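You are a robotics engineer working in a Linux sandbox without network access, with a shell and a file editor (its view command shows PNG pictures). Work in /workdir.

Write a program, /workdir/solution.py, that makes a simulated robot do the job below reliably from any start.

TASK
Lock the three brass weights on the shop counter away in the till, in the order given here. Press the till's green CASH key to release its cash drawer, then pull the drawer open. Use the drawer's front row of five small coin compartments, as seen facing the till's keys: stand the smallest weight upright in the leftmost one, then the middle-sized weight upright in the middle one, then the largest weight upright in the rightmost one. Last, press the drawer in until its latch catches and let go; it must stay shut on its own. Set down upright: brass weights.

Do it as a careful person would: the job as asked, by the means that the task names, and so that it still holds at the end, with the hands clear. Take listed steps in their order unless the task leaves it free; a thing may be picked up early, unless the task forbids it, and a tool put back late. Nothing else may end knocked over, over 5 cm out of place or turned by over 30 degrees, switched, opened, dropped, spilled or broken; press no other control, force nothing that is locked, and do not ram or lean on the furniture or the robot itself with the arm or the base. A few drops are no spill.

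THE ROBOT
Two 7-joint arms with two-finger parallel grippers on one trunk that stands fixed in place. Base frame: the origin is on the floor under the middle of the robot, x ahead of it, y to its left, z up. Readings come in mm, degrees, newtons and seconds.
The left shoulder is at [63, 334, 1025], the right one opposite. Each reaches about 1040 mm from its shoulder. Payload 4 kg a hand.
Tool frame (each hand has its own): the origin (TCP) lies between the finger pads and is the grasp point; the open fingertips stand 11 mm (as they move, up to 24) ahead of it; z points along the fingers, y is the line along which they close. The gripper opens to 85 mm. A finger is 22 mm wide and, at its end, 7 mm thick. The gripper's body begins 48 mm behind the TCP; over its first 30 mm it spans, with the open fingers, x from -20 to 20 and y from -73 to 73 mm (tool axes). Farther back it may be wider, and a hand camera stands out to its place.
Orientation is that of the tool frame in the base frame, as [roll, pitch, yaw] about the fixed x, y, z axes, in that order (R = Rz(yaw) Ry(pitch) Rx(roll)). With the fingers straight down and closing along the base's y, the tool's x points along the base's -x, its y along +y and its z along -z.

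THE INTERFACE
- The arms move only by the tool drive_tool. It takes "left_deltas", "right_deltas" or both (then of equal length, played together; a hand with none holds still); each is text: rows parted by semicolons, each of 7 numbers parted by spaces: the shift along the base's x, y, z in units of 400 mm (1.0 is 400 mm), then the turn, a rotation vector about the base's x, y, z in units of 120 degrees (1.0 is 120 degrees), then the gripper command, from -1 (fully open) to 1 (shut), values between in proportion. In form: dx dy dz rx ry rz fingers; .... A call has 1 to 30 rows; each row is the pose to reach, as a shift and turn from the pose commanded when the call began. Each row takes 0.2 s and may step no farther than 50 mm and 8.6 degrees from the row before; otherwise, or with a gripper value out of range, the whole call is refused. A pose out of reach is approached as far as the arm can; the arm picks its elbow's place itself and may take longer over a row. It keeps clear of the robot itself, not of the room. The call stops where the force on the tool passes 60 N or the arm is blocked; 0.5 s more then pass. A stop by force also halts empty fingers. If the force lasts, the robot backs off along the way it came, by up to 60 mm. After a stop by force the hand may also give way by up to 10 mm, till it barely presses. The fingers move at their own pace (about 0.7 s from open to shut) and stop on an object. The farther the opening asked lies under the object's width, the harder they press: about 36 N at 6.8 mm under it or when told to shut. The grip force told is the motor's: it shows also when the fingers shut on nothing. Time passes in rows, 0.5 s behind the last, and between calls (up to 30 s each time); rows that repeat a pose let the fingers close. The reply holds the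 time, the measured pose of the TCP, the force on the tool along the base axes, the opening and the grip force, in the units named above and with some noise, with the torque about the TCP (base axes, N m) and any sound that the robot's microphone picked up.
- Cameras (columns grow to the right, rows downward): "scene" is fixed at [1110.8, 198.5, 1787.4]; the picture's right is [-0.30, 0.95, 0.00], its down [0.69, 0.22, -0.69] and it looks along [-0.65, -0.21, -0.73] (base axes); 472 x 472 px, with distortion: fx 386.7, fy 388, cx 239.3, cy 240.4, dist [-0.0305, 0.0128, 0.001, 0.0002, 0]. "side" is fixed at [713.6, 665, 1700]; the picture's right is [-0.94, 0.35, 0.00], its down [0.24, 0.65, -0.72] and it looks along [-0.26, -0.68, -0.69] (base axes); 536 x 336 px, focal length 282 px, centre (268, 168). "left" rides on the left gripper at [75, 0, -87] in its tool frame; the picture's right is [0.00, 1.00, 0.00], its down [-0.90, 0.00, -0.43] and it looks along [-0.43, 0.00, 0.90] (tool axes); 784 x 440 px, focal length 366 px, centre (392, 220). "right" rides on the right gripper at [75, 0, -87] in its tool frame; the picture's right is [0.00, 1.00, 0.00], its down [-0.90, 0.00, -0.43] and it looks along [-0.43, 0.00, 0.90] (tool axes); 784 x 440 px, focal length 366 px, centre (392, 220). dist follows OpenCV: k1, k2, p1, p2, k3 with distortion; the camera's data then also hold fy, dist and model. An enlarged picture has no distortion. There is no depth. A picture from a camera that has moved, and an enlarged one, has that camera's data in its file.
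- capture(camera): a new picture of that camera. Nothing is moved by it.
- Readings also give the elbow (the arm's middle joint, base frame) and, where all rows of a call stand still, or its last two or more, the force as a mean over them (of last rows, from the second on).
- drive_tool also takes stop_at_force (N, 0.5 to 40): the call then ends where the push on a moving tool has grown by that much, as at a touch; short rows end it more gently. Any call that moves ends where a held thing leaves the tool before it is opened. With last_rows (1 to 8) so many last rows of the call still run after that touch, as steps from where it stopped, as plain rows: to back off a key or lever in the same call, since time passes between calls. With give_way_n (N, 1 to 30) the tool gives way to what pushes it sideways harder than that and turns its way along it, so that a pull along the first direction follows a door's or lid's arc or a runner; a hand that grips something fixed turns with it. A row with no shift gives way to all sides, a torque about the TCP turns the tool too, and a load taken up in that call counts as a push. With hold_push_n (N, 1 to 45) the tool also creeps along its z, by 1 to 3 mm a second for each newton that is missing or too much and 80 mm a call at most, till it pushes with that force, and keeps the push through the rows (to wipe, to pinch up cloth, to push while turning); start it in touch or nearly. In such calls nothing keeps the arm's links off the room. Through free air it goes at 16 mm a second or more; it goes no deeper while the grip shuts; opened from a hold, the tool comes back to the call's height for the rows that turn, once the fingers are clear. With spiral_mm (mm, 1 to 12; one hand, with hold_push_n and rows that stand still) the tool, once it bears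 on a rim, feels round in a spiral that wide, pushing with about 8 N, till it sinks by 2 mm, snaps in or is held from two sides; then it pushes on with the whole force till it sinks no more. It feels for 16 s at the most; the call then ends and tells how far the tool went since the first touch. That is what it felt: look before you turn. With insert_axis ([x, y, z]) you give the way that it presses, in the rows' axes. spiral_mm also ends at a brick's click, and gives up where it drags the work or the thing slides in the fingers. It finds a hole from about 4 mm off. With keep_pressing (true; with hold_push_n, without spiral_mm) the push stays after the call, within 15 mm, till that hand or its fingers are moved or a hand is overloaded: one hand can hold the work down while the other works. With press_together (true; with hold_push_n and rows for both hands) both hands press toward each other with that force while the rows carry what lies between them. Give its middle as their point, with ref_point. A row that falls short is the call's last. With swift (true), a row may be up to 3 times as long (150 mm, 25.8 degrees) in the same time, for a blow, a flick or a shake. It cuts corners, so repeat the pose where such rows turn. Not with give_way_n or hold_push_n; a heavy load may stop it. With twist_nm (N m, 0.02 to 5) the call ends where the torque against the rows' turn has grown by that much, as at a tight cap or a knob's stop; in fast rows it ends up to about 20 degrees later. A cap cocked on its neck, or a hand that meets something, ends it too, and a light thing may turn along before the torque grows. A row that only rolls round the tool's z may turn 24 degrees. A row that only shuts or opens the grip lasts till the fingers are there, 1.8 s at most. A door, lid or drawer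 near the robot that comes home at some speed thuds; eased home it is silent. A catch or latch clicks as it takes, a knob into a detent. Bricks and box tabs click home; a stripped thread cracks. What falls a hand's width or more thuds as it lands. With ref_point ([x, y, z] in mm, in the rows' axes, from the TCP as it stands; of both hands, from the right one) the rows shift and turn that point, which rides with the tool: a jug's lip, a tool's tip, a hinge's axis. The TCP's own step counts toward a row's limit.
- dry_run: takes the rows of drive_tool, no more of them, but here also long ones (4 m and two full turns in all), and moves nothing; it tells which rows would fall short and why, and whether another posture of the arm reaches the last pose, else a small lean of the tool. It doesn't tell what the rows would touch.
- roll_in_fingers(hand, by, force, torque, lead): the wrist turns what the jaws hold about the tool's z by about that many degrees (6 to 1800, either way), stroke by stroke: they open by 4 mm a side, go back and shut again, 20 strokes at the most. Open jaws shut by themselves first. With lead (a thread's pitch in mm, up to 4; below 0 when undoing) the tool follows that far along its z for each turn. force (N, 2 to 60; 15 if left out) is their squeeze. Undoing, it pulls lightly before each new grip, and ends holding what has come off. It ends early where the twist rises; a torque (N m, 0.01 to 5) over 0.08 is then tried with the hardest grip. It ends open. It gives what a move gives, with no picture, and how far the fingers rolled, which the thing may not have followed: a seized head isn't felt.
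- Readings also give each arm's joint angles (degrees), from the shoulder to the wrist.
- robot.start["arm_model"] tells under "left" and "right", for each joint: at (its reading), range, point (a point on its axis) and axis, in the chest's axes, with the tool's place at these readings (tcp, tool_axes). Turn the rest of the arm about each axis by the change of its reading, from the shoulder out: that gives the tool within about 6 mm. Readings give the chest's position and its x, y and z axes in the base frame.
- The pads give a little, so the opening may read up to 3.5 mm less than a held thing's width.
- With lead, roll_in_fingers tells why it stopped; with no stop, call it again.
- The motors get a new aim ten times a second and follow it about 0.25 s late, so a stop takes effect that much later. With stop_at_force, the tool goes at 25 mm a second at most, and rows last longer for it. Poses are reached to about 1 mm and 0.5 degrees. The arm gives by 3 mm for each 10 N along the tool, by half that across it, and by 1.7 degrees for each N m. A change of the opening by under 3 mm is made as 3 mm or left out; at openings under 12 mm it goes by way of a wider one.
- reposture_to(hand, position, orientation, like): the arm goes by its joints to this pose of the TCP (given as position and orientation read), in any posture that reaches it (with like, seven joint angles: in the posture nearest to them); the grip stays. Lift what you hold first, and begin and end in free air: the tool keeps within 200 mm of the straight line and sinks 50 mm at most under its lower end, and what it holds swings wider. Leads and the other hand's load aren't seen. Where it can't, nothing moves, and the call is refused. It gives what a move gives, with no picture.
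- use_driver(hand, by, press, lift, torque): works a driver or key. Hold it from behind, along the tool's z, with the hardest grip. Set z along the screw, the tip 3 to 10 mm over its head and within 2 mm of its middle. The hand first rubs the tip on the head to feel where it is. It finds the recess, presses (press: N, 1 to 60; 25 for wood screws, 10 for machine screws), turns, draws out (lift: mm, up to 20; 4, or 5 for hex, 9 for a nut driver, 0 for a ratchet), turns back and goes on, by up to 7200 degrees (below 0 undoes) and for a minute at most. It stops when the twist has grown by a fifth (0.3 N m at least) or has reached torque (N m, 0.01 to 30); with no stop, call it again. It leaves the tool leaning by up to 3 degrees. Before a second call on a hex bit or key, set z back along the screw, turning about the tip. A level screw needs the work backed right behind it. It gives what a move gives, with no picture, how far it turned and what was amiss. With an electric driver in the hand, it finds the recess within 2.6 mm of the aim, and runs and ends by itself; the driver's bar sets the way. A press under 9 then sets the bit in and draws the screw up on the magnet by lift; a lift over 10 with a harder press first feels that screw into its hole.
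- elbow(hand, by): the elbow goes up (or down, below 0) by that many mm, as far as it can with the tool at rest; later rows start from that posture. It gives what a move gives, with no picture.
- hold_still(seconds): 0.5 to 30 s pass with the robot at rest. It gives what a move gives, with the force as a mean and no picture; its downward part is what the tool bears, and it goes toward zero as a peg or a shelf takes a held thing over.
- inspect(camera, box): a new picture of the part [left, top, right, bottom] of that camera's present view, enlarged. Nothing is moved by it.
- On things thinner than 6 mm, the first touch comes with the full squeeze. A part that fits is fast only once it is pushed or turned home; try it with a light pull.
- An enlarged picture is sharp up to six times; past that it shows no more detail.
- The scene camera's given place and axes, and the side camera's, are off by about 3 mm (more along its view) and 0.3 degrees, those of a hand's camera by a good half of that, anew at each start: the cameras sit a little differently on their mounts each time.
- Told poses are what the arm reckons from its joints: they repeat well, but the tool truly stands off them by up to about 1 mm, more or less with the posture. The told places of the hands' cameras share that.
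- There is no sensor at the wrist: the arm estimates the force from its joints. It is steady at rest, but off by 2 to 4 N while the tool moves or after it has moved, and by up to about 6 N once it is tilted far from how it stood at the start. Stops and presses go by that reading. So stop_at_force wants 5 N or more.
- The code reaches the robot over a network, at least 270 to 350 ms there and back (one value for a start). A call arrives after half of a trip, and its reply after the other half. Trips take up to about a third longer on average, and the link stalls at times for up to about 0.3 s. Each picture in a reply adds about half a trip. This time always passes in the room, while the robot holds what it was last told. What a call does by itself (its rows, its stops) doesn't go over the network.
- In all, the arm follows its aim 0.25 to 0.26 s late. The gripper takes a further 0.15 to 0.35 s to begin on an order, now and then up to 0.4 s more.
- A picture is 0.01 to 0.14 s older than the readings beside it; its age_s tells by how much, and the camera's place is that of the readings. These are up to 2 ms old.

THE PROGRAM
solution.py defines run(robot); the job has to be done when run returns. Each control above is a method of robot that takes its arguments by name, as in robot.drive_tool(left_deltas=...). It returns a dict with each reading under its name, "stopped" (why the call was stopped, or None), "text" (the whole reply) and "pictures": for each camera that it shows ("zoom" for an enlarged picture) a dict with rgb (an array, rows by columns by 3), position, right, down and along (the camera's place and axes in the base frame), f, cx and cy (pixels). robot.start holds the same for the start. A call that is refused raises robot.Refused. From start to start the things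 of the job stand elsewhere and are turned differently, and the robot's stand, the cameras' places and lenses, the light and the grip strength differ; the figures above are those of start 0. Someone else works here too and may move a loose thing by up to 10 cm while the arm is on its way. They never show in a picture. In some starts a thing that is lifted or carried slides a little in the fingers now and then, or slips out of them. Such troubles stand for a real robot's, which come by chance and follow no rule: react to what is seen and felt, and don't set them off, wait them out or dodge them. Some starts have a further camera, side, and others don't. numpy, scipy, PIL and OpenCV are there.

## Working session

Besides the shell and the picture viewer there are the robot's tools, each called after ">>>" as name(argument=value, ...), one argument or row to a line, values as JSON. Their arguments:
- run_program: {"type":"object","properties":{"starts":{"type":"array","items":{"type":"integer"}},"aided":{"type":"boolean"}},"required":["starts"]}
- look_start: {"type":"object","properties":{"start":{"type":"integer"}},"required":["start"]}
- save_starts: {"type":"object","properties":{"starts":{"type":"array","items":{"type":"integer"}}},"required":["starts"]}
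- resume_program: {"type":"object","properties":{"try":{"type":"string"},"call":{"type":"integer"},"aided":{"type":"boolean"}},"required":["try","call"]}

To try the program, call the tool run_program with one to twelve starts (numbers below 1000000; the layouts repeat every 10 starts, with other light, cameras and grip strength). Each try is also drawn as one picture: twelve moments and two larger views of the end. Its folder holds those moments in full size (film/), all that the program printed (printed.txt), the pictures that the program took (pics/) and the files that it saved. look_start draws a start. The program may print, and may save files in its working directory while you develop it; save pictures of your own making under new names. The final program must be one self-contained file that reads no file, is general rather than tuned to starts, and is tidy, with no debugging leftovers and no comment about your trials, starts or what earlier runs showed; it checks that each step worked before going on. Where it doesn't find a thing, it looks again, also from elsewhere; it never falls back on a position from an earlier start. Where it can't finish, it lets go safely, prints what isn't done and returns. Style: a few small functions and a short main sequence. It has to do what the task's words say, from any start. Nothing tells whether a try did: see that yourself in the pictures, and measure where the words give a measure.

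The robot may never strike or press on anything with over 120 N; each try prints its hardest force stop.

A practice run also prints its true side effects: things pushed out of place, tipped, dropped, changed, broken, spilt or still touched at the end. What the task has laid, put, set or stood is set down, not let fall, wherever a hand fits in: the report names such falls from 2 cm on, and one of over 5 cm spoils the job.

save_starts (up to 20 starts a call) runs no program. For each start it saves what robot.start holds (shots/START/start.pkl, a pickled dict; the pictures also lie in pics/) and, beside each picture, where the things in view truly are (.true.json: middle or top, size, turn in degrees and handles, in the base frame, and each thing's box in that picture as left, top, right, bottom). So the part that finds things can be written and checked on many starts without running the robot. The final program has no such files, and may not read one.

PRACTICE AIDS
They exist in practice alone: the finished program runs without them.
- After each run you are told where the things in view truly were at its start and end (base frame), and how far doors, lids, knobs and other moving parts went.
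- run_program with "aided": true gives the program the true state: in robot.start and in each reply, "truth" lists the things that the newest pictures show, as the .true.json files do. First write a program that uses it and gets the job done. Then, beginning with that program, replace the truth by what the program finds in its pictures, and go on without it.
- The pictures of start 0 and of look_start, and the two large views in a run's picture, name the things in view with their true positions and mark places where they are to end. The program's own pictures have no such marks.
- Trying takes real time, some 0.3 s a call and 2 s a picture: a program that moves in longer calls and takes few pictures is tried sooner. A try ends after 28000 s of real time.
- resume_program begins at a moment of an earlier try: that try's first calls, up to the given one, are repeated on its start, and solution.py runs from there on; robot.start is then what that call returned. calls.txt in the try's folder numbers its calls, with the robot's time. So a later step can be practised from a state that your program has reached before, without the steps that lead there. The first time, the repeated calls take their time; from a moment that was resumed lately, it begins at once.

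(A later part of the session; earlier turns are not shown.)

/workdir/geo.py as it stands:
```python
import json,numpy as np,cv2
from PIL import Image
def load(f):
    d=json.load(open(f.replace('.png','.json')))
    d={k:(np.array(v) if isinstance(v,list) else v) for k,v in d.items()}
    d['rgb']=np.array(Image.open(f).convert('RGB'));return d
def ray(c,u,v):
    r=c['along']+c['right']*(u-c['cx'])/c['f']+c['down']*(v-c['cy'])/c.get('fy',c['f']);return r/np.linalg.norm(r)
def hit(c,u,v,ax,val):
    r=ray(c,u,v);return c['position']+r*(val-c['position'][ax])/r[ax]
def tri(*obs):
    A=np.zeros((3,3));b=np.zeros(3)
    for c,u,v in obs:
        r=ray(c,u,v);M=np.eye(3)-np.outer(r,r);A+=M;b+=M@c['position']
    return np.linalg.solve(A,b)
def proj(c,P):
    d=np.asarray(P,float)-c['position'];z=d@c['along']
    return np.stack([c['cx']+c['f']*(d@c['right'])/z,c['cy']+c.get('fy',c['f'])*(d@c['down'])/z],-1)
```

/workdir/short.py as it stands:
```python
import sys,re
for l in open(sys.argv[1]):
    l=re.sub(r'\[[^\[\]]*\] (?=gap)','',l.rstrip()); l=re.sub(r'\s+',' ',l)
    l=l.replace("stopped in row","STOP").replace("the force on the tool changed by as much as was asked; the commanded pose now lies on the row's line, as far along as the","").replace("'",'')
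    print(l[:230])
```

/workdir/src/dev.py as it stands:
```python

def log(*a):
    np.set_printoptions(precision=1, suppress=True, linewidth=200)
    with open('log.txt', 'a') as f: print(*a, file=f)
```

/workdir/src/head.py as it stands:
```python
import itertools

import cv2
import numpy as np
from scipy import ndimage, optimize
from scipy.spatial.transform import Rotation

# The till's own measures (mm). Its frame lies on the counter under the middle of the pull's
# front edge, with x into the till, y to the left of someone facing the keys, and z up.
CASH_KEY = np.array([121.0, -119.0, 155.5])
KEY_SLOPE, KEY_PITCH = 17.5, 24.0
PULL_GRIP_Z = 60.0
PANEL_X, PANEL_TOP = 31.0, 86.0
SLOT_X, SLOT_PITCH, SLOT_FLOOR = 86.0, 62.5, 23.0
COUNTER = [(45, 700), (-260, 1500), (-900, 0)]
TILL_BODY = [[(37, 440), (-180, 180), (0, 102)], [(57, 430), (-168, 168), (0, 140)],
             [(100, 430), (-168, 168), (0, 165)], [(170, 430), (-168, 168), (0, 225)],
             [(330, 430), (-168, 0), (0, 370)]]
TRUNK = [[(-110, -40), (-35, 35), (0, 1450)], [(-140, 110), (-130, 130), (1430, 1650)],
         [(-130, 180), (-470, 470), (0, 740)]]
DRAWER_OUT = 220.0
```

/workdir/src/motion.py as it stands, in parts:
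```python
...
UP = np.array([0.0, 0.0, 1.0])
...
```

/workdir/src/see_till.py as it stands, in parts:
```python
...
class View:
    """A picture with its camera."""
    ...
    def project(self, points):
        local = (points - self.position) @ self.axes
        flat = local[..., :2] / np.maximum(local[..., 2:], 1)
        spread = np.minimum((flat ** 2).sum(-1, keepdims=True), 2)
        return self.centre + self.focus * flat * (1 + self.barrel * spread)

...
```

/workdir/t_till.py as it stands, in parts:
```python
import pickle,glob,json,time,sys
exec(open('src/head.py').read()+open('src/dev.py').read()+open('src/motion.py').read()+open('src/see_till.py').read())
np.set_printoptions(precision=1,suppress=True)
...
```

View /workdir/my/a.png

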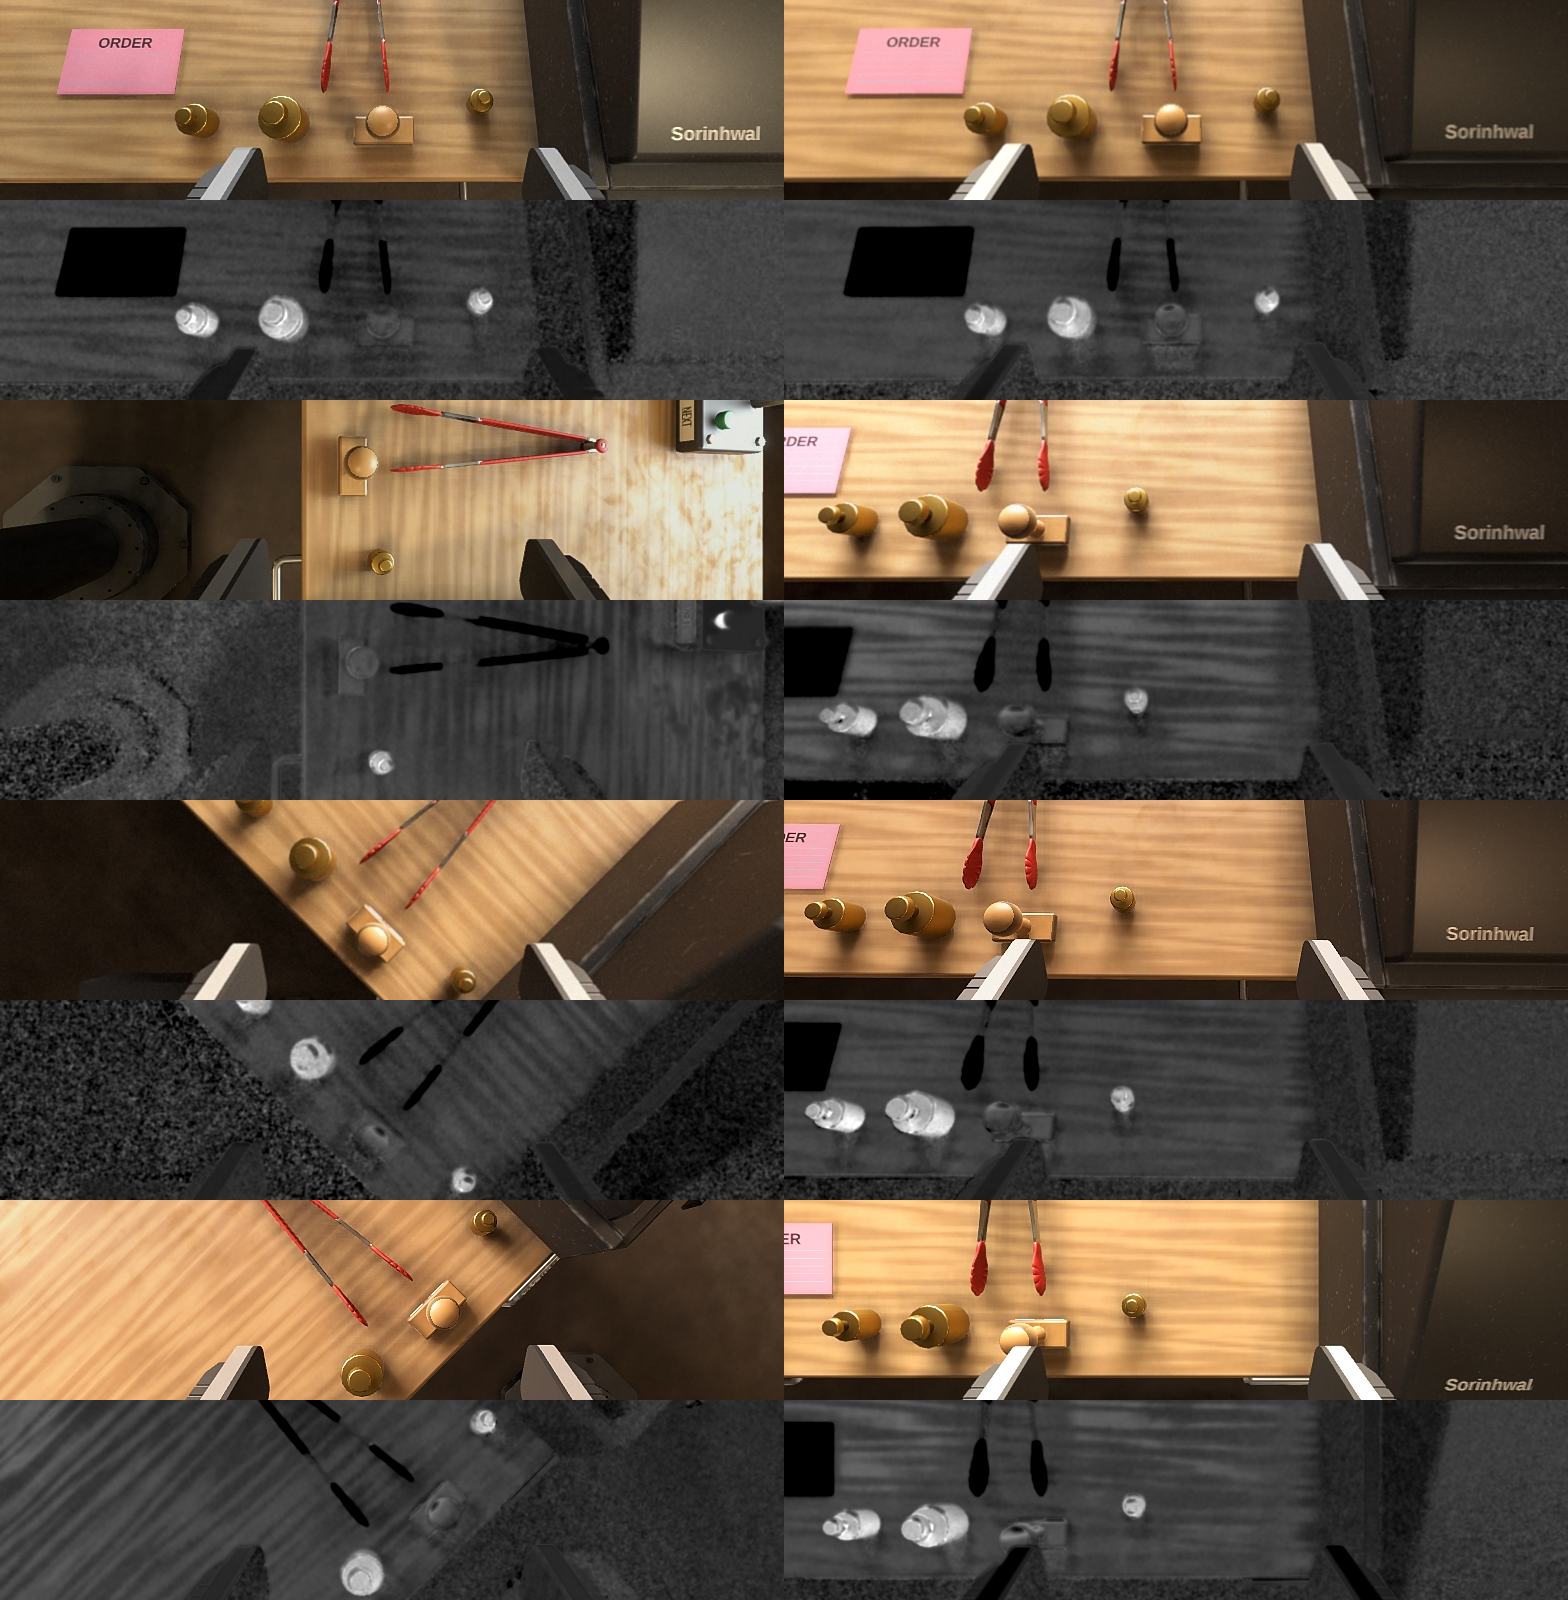

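```bash
cd /workdir && cat > t_col.py <<'E'
import glob,numpy as np,cv2,sys
from geo import *
from scipy import ndimage
def score(rgb):
    s=cv2.GaussianBlur(rgb.astype('f4'),(0,0),1.0)
    L=np.log(s+6);rg=L[...,0]-L[...,1];gb=L[...,1]-L[...,2]
    return gb-1.5*np.maximum(rg,0.1)
rows=[]
for run in ('009_start0','010_start1','010_start3','009_start4','010_start6','010_start8','010_start9'):
    F=[x for x in sorted(glob.glob(f'runs/{run}/pics/*.png')) if '000_' not in x and 'scene' not in x][3:]
    ims=[]
    for f in [F[i] for i in (1,2,6,8,9,13,16,-1)]:
        c=load(f);sc=np.clip(score(c['rgb'])*255/0.8+60,0,255).astype('u1')
        a=np.vstack([c['rgb'][100:360,200:584],np.dstack([sc]*3)[100:360,200:584]])
        ims.append(cv2.resize(a,None,fx=.5,fy=.5,interpolation=cv2.INTER_AREA))
    rows.append(np.hstack(ims))
Image.fromarray(np.vstack(rows)).save('my/a.png')
E
python t_col.py 1
```

```text
(no output)
```

View /workdir/my/a.png

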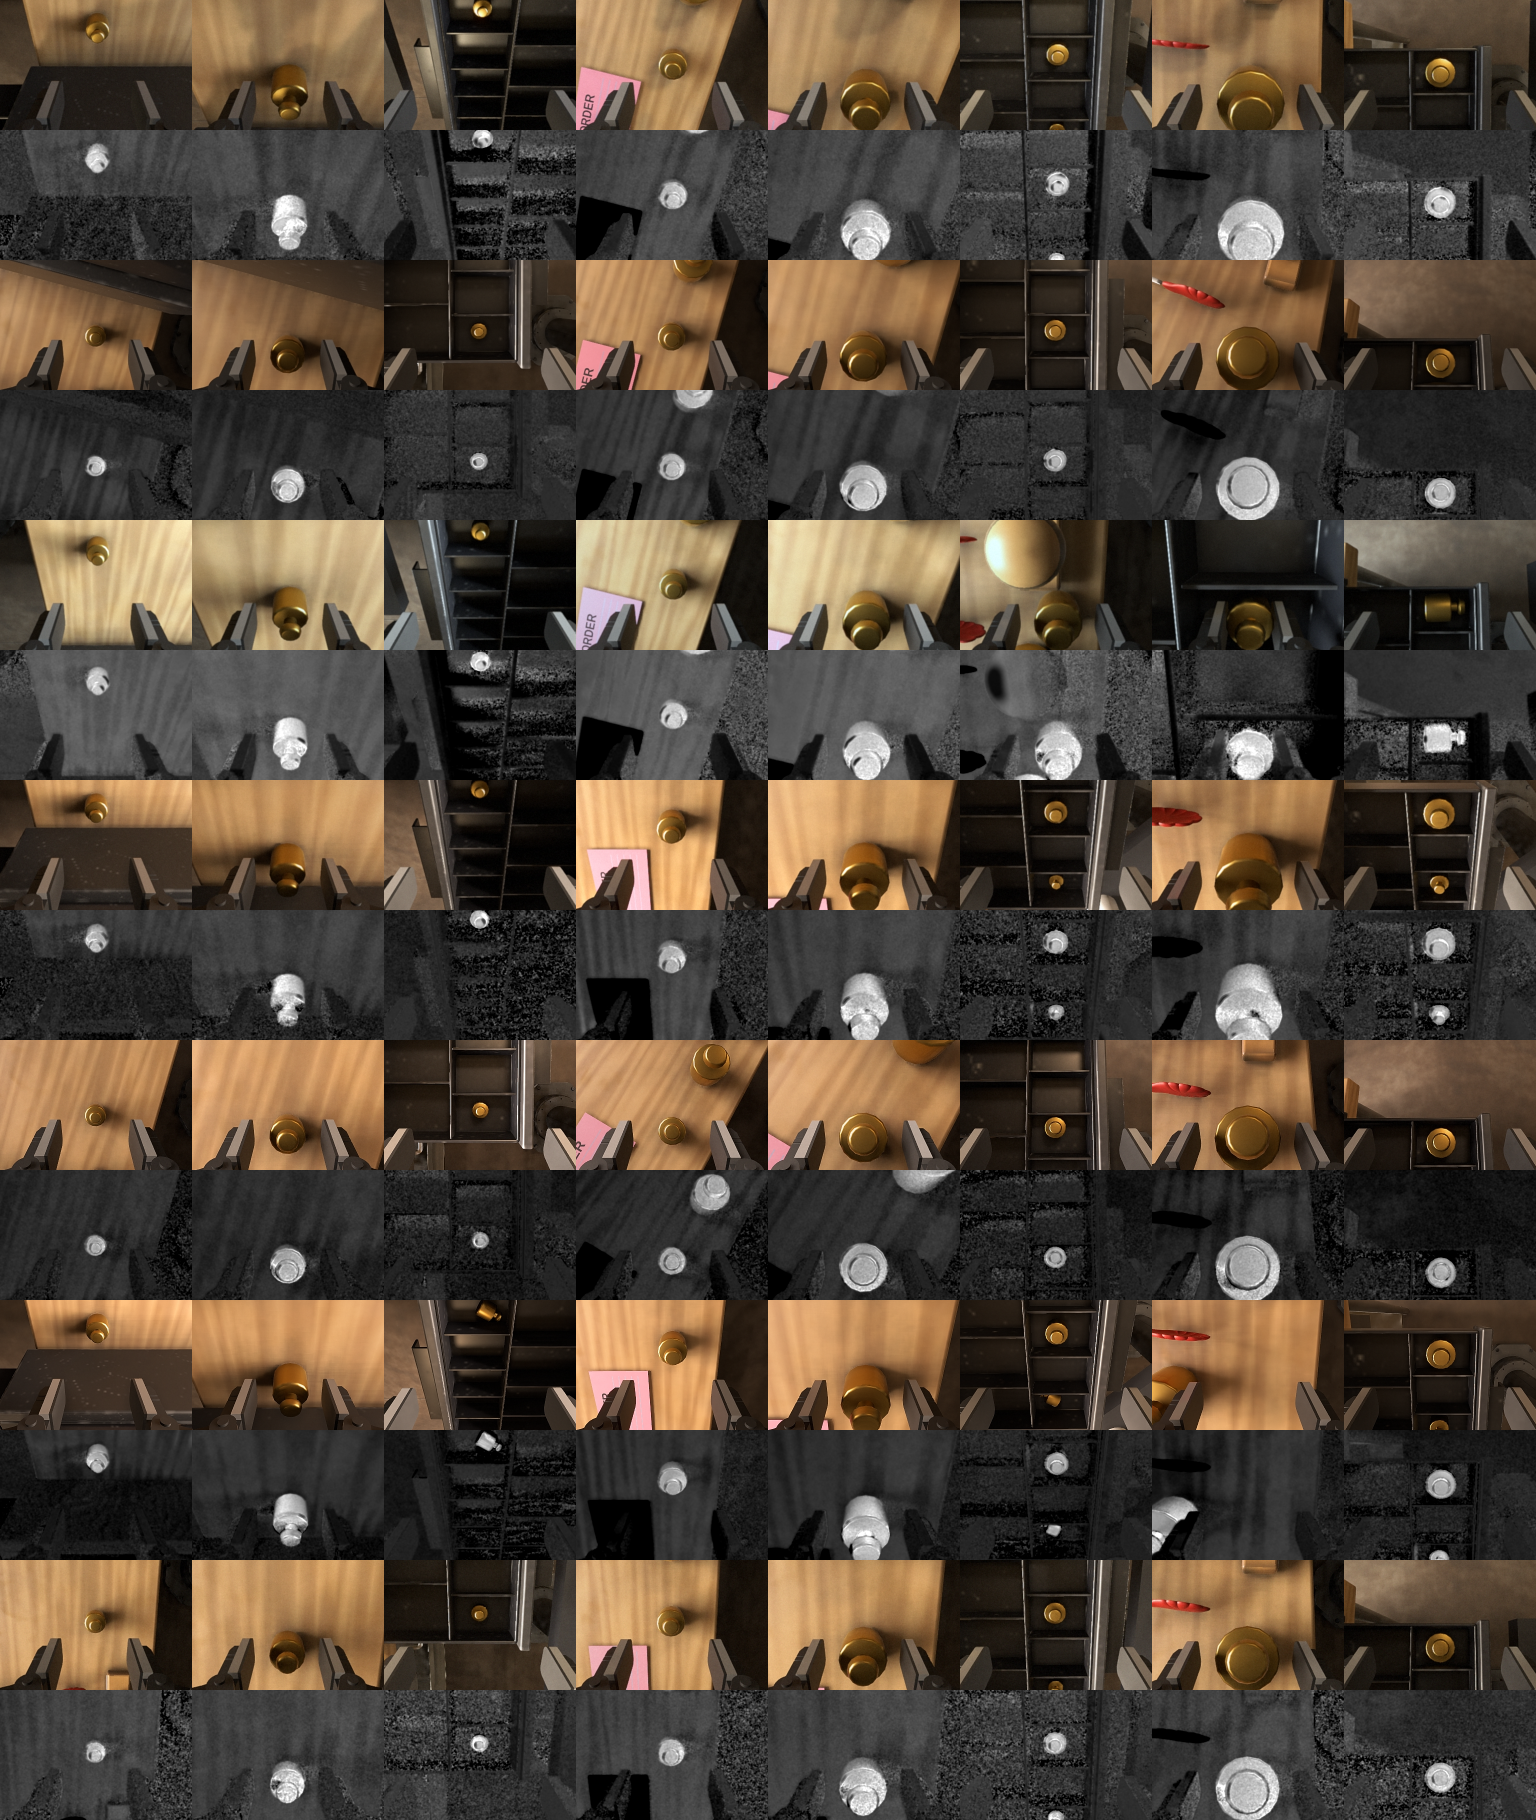

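```bash
cd /workdir && for r in 010_start1 010_start6 010_start9; do python short.py runs/$r/log.txt | grep -o "gap [0-9.]*" | uniq | tr '\n' ' '; echo; done; grep TRUTH runs/010_start3/log.txt | sed -n '9,30p' | cut -c1-330; python - <<'E'
import json
for t in json.load(open('/workdir/shots/0/pics/000_scene.true.json'))['things']: print(t)
E
```

```text
gap 0.0 gap 55.2 gap 26.1 gap 55.5 gap 30.0 gap 14.1 gap 29.7 gap 55.5 gap 47.7 gap 24.9 gap 32.1 gap 84.9 gap 54.0 gap 32.1 gap 39.3 gap 85.2 gap 65.1 gap 42.9 gap 47.7 gap 50.4 gap 85.2 gap 0.0 
gap 0.0 gap 54.7 gap 27.9 gap 54.7 gap 29.6 gap 13.9 gap 29.9 gap 85.3 gap 47.3 gap 24.8 gap 32.0 gap 85.3 gap 54.4 gap 31.3 gap 38.8 gap 85.3 gap 65.3 gap 40.8 gap 47.9 gap 50.7 gap 85.3 gap 0.0 
gap 0.0 gap 55.1 gap 28.1 gap 54.7 gap 30.0 gap 14.1 gap 29.6 gap 54.7 gap 46.7 gap 23.6 gap 31.9 gap 84.7 gap 54.0 gap 30.4 gap 39.5 gap 85.1 gap 65.4 gap 40.7 gap 48.3 gap 50.5 gap 85.1 gap 0.0 
TRUTH 078_left.png [('till c', [496.0, -220.0, 916.0], None, 219.1), ('small ', [419.0, -97.0, 1044.0], 0, None), ('middle', [650.0, 440.0, 902.0], 0, None), ('large ', [650.0, 350.0, 910.0], 0, None)]
TRUTH 082_left.png [('till c', [496.0, -220.0, 916.0], None, 219.1), ('small ', [419.0, -98.0, 920.0], 0, None), ('middle', [650.0, 440.0, 902.0], 0, None), ('large ', [650.0, 350.0, 910.0], 0, None)]
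TRUTH 090_left.png [('till c', [496.0, -220.0, 916.0], None, 219.1), ('small ', [419.0, -98.0, 920.0], 0, None), ('middle', [650.0, 440.0, 902.0], 0, None), ('large ', [650.0, 350.0, 910.0], 0, None)]
TRUTH 093_left.png [('till c', [496.0, -220.0, 916.0], None, 219.1), ('small ', [419.0, -98.0, 920.0], 0, None), ('middle', [650.0, 440.0, 902.0], 0, None), ('large ', [650.0, 350.0, 910.0], 0, None)]
TRUTH 101_left.png [('till c', [496.0, -220.0, 916.0], None, 219.1), ('small ', [419.0, -98.0, 920.0], 0, None), ('middle', [650.0, 440.0, 902.0], 0, None), ('large ', [650.0, 350.0, 910.0], 0, None)]
TRUTH 103_left.png [('till c', [496.0, -220.0, 916.0], None, 219.1), ('small ', [419.0, -98.0, 920.0], 0, None), ('middle', [650.0, 440.0, 902.0], 0, None), ('large ', [650.0, 350.0, 910.0], 0, None)]
TRUTH 108_left.png [('till c', [496.0, -220.0, 916.0], None, 219.1), ('small ', [419.0, -98.0, 920.0], 0, None), ('middle', [650.0, 441.0, 1011.0], 0, None), ('large ', [650.0, 350.0, 910.0], 0, None)]
TRUTH 112_left.png [('till c', [496.0, -220.0, 916.0], None, 219.1), ('small ', [419.0, -98.0, 920.0], 0, None), ('middle', [627.0, 300.0, 902.0], 0, None), ('large ', [651.0, 351.0, 910.0], 0, None)]
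TRUTH 119_left.png [('till c', [496.0, -220.0, 916.0], None, 219.1), ('small ', [419.0, -98.0, 920.0], 0, None), ('middle', [627.0, 300.0, 902.0], 0, None), ('large ', [651.0, 351.0, 910.0], 0, None)]
TRUTH 121_left.png [('till c', [496.0, -220.0, 916.0], None, 219.1), ('small ', [419.0, -98.0, 920.0], 0, None), ('middle', [627.0, 300.0, 902.0], 0, None), ('large ', [651.0, 351.0, 910.0], 0, None)]
TRUTH 125_left.png [('till c', [496.0, -220.0, 916.0], None, 219.1), ('small ', [419.0, -98.0, 920.0], 0, None), ('middle', [626.0, 300.0, 1012.0], 1, None), ('large ', [651.0, 351.0, 910.0], 0, None)]
TRUTH 129_left.png [('till c', [496.0, -220.0, 916.0], None, 219.1), ('small ', [419.0, -98.0, 920.0], 0, None), ('middle', [419.0, -223.0, 1052.0], 0, None), ('large ', [651.0, 351.0, 910.0], 0, None)]
TRUTH 132_left.png [('till c', [496.0, -220.0, 916.0], None, 219.0), ('small ', [419.0, -98.0, 920.0], 0, None), ('middle', [419.0, -223.0, 925.0], 0, None), ('large ', [651.0, 351.0, 910.0], 0, None)]
TRUTH 140_left.png [('till c', [496.0, -220.0, 916.0], None, 219.0), ('small ', [419.0, -98.0, 920.0], 0, None), ('middle', [419.0, -223.0, 925.0], 0, None), ('large ', [651.0, 351.0, 910.0], 0, None)]
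TRUTH 143_left.png [('till c', [496.0, -220.0, 916.0], None, 219.0), ('small ', [419.0, -98.0, 920.0], 0, None), ('middle', [419.0, -223.0, 925.0], 0, None), ('large ', [651.0, 351.0, 910.0], 0, None)]
TRUTH 150_left.png [('till c', [496.0, -220.0, 916.0], None, 219.0), ('small ', [419.0, -98.0, 920.0], 0, None), ('middle', [419.0, -223.0, 925.0], 0, None), ('large ', [651.0, 351.0, 910.0], 0, None)]
TRUTH 153_left.png [('till c', [496.0, -220.0, 916.0], None, 219.0), ('small ', [419.0, -98.0, 920.0], 0, None), ('middle', [419.0, -223.0, 925.0], 0, None), ('large ', [651.0, 351.0, 910.0], 0, None)]
TRUTH 157_left.png [('till c', [496.0, -220.0, 916.0], None, 219.0), ('small ', [419.0, -98.0, 920.0], 0, None), ('middle', [419.0, -223.0, 925.0], 0, None), ('large ', [594.0, 323.0, 900.0], 90, None)]
TRUTH 164_left.png [('till c', [496.0, -220.0, 916.0], None, 219.0), ('small ', [419.0, -98.0, 920.0], 0, None), ('middle', [419.0, -223.0, 925.0], 0, None), ('large ', [594.0, 323.0, 900.0], 90, None)]
TRUTH 166_left.png [('till c', [496.0, -220.0, 916.0], None, 219.0), ('small ', [419.0, -98.0, 920.0], 0, None), ('middle', [419.0, -223.0, 925.0], 0, None), ('large ', [593.0, 323.0, 900.0], 90, None)]
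TRUTH 170_left.png [('till c', [496.0, -220.0, 916.0], None, 219.0), ('small ', [419.0, -98.0, 920.0], 0, None), ('middle', [419.0, -223.0, 925.0], 0, None), ('large ', [585.0, 318.0, 997.0], 98, None)]
TRUTH 174_left.png [('till c', [496.0, -220.0, 916.0], None, 219.0), ('small ', [419.0, -98.0, 920.0], 0, None), ('middle', [419.0, -223.0, 925.0], 0, None), ('large ', [408.0, -347.0, 1042.0], 99, None)]
{'name': 'till cash key', 'centre': [667.0, -289.0, 1034.0], 'handles': [[667.0, -289.0, 1035.0]], 'moves': 'slides', 'axis': [0.3, 0.0, -0.95], 'now': -0.0, 'shut_open': [0.0, 2.0], 'box': [99, 278, 111, 284]}
{'name': 'till cash drawer', 'centre': [715.0, -170.0, 916.0], 'handles': [[546.0, -170.0, 936.0]], 'moves': 'slides', 'axis': [-1.0, 0.0, 0.0], 'now': 0.0, 'shut_open': [0.0, 300.0], 'box': [117, 266, 228, 298]}
{'name': 'small brass weight', 'centre': [670.0, 69.0, 897.0], 'size': [25.0, 24.0, 34.0], 'yaw': 90.0, 'tilt': 0, 'foot_top_z': [880.0, 914.0], 'box': [239, 345, 249, 359]}
{'name': 'left till coin slot', 'top': [632.0, -45.0, 903.0], 'size': [54.0, 80.0], 'yaw': -90.0}
{'name': 'middle brass weight', 'centre': [650.0, 359.0, 902.0], 'size': [32.0, 30.0, 44.0], 'yaw': 90.0, 'tilt': 0, 'foot_top_z': [880.0, 924.0], 'box': [355, 370, 371, 387]}
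{'name': 'large brass weight', 'centre': [650.0, 269.0, 910.0], 'size': [43.0, 41.0, 59.0], 'yaw': 90.0, 'tilt': 0, 'foot_top_z': [880.0, 939.0], 'box': [315, 355, 336, 378]}
{'name': 'right till coin slot', 'top': [632.0, -295.0, 903.0], 'size': [54.0, 80.0], 'yaw': -90.0}
```

```bash
cd /workdir && cat > t_stat.py <<'E'
import glob,re,ast,os
exec(open('src/head.py').read()+open('src/dev.py').read()+open('src/motion.py').read()+open('src/see_till.py').read())
from geo import load
np.set_printoptions(precision=2,suppress=True,linewidth=200)
SZ={'small ':25.1,'middle':31.6,'large ':42.9}
for run in ('009_start0','010_start1','010_start2','010_start3','009_start4','010_start6','010_start8','010_start9'):
    I=[];O=[];rows=[]
    for l in open(f'runs/{run}/log.txt'):
        if not l.startswith('TRUTH') or 'scene' in l: continue
        f=l.split()[1];T=ast.literal_eval(l[l.index('['):]);c=load(f'runs/{run}/pics/{f}');v=View(c)
        s=cv2.GaussianBlur(v.rgb,(0,0),1.0);r,g,b=np.moveaxis(np.log(s+6),2,0);y=g-b-1.5*np.maximum(r-g,0.1)
        for n,p,t,_ in T:
            if n not in SZ or t!=0: continue
            D=SZ[n];foot=np.array(p)-UP*D*.6875;a=np.linspace(0,6.28,20)
            dist=np.linalg.norm(foot-v.position)
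            if dist<170 or dist>450: continue
            def mask(k):
                P=np.array([foot+[np.cos(x)*D*k,np.sin(x)*D*k,z*D] for x in a for z in (.5-k,.45+k)]);m=np.zeros(y.shape,'u1')
                px=v.project(P)
                if px.min()<0 or px[:,0].max()>783 or px[:,1].max()>270: return None
                cv2.fillConvexPoly(m,cv2.convexHull(px.astype('i4')),1);return m>0
            m1,m2,m3=mask(.38),mask(.8),mask(1.1)
            if m3 is None: continue
            rows.append(np.r_[np.percentile(y[m1],[10,50]),np.percentile(y[m3&~m2],[50,90]),np.median((r-g)[m1]),np.median(s[...,0][m1])])
    rows=np.array(rows);print(run,len(rows),'min',rows.min(0),'med',np.median(rows,0),'max',rows.max(0))
E
python t_stat.py
```

```text
009_start0 6 min [ -0.09   0.37   0.01   0.04   0.27 105.47] med [  0.15   0.42   0.01   0.06   0.31 130.13] max [  0.31   0.45   0.04   0.08   0.34 174.07]
010_start1 2 min [ -0.     0.36  -0.06  -0.01   0.34 101.69] med [  0.13   0.37  -0.03   0.01   0.36 105.44] max [  0.26   0.39   0.01   0.03   0.37 109.19]
010_start2 3 min [  0.26   0.42   0.05   0.08   0.32 107.65] med [  0.32   0.45   0.05   0.08   0.33 130.5 ] max [  0.33   0.45   0.06   0.09   0.34 138.37]
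010_start3 5 min [-0.02  0.31 -0.05  0.03  0.21 68.32] med [  0.15   0.42  -0.02   0.1    0.24 128.36] max [  0.32   0.44   0.09   0.11   0.33 143.83]
009_start4 6 min [ 0.02  0.35 -0.09 -0.01  0.35 83.42] med [  0.19   0.37  -0.05   0.     0.37 114.57] max [  0.28   0.4    0.02   0.04   0.39 154.5 ]
010_start6 4 min [  0.06   0.28  -0.07  -0.04   0.41 109.9 ] med [  0.18   0.31  -0.06  -0.03   0.42 125.86] max [  0.23   0.33  -0.04  -0.01   0.43 153.07]
010_start8 3 min [  0.11   0.32  -0.09  -0.06   0.4  113.83] med [  0.15   0.33  -0.07  -0.04   0.41 123.66] max [  0.18   0.33  -0.07  -0.03   0.45 142.32]
010_start9 4 min [  0.14   0.36  -0.03   0.04   0.33 103.72] med [  0.21   0.39  -0.     0.05   0.36 135.33] max [  0.28   0.42   0.02   0.09   0.37 143.14]
```

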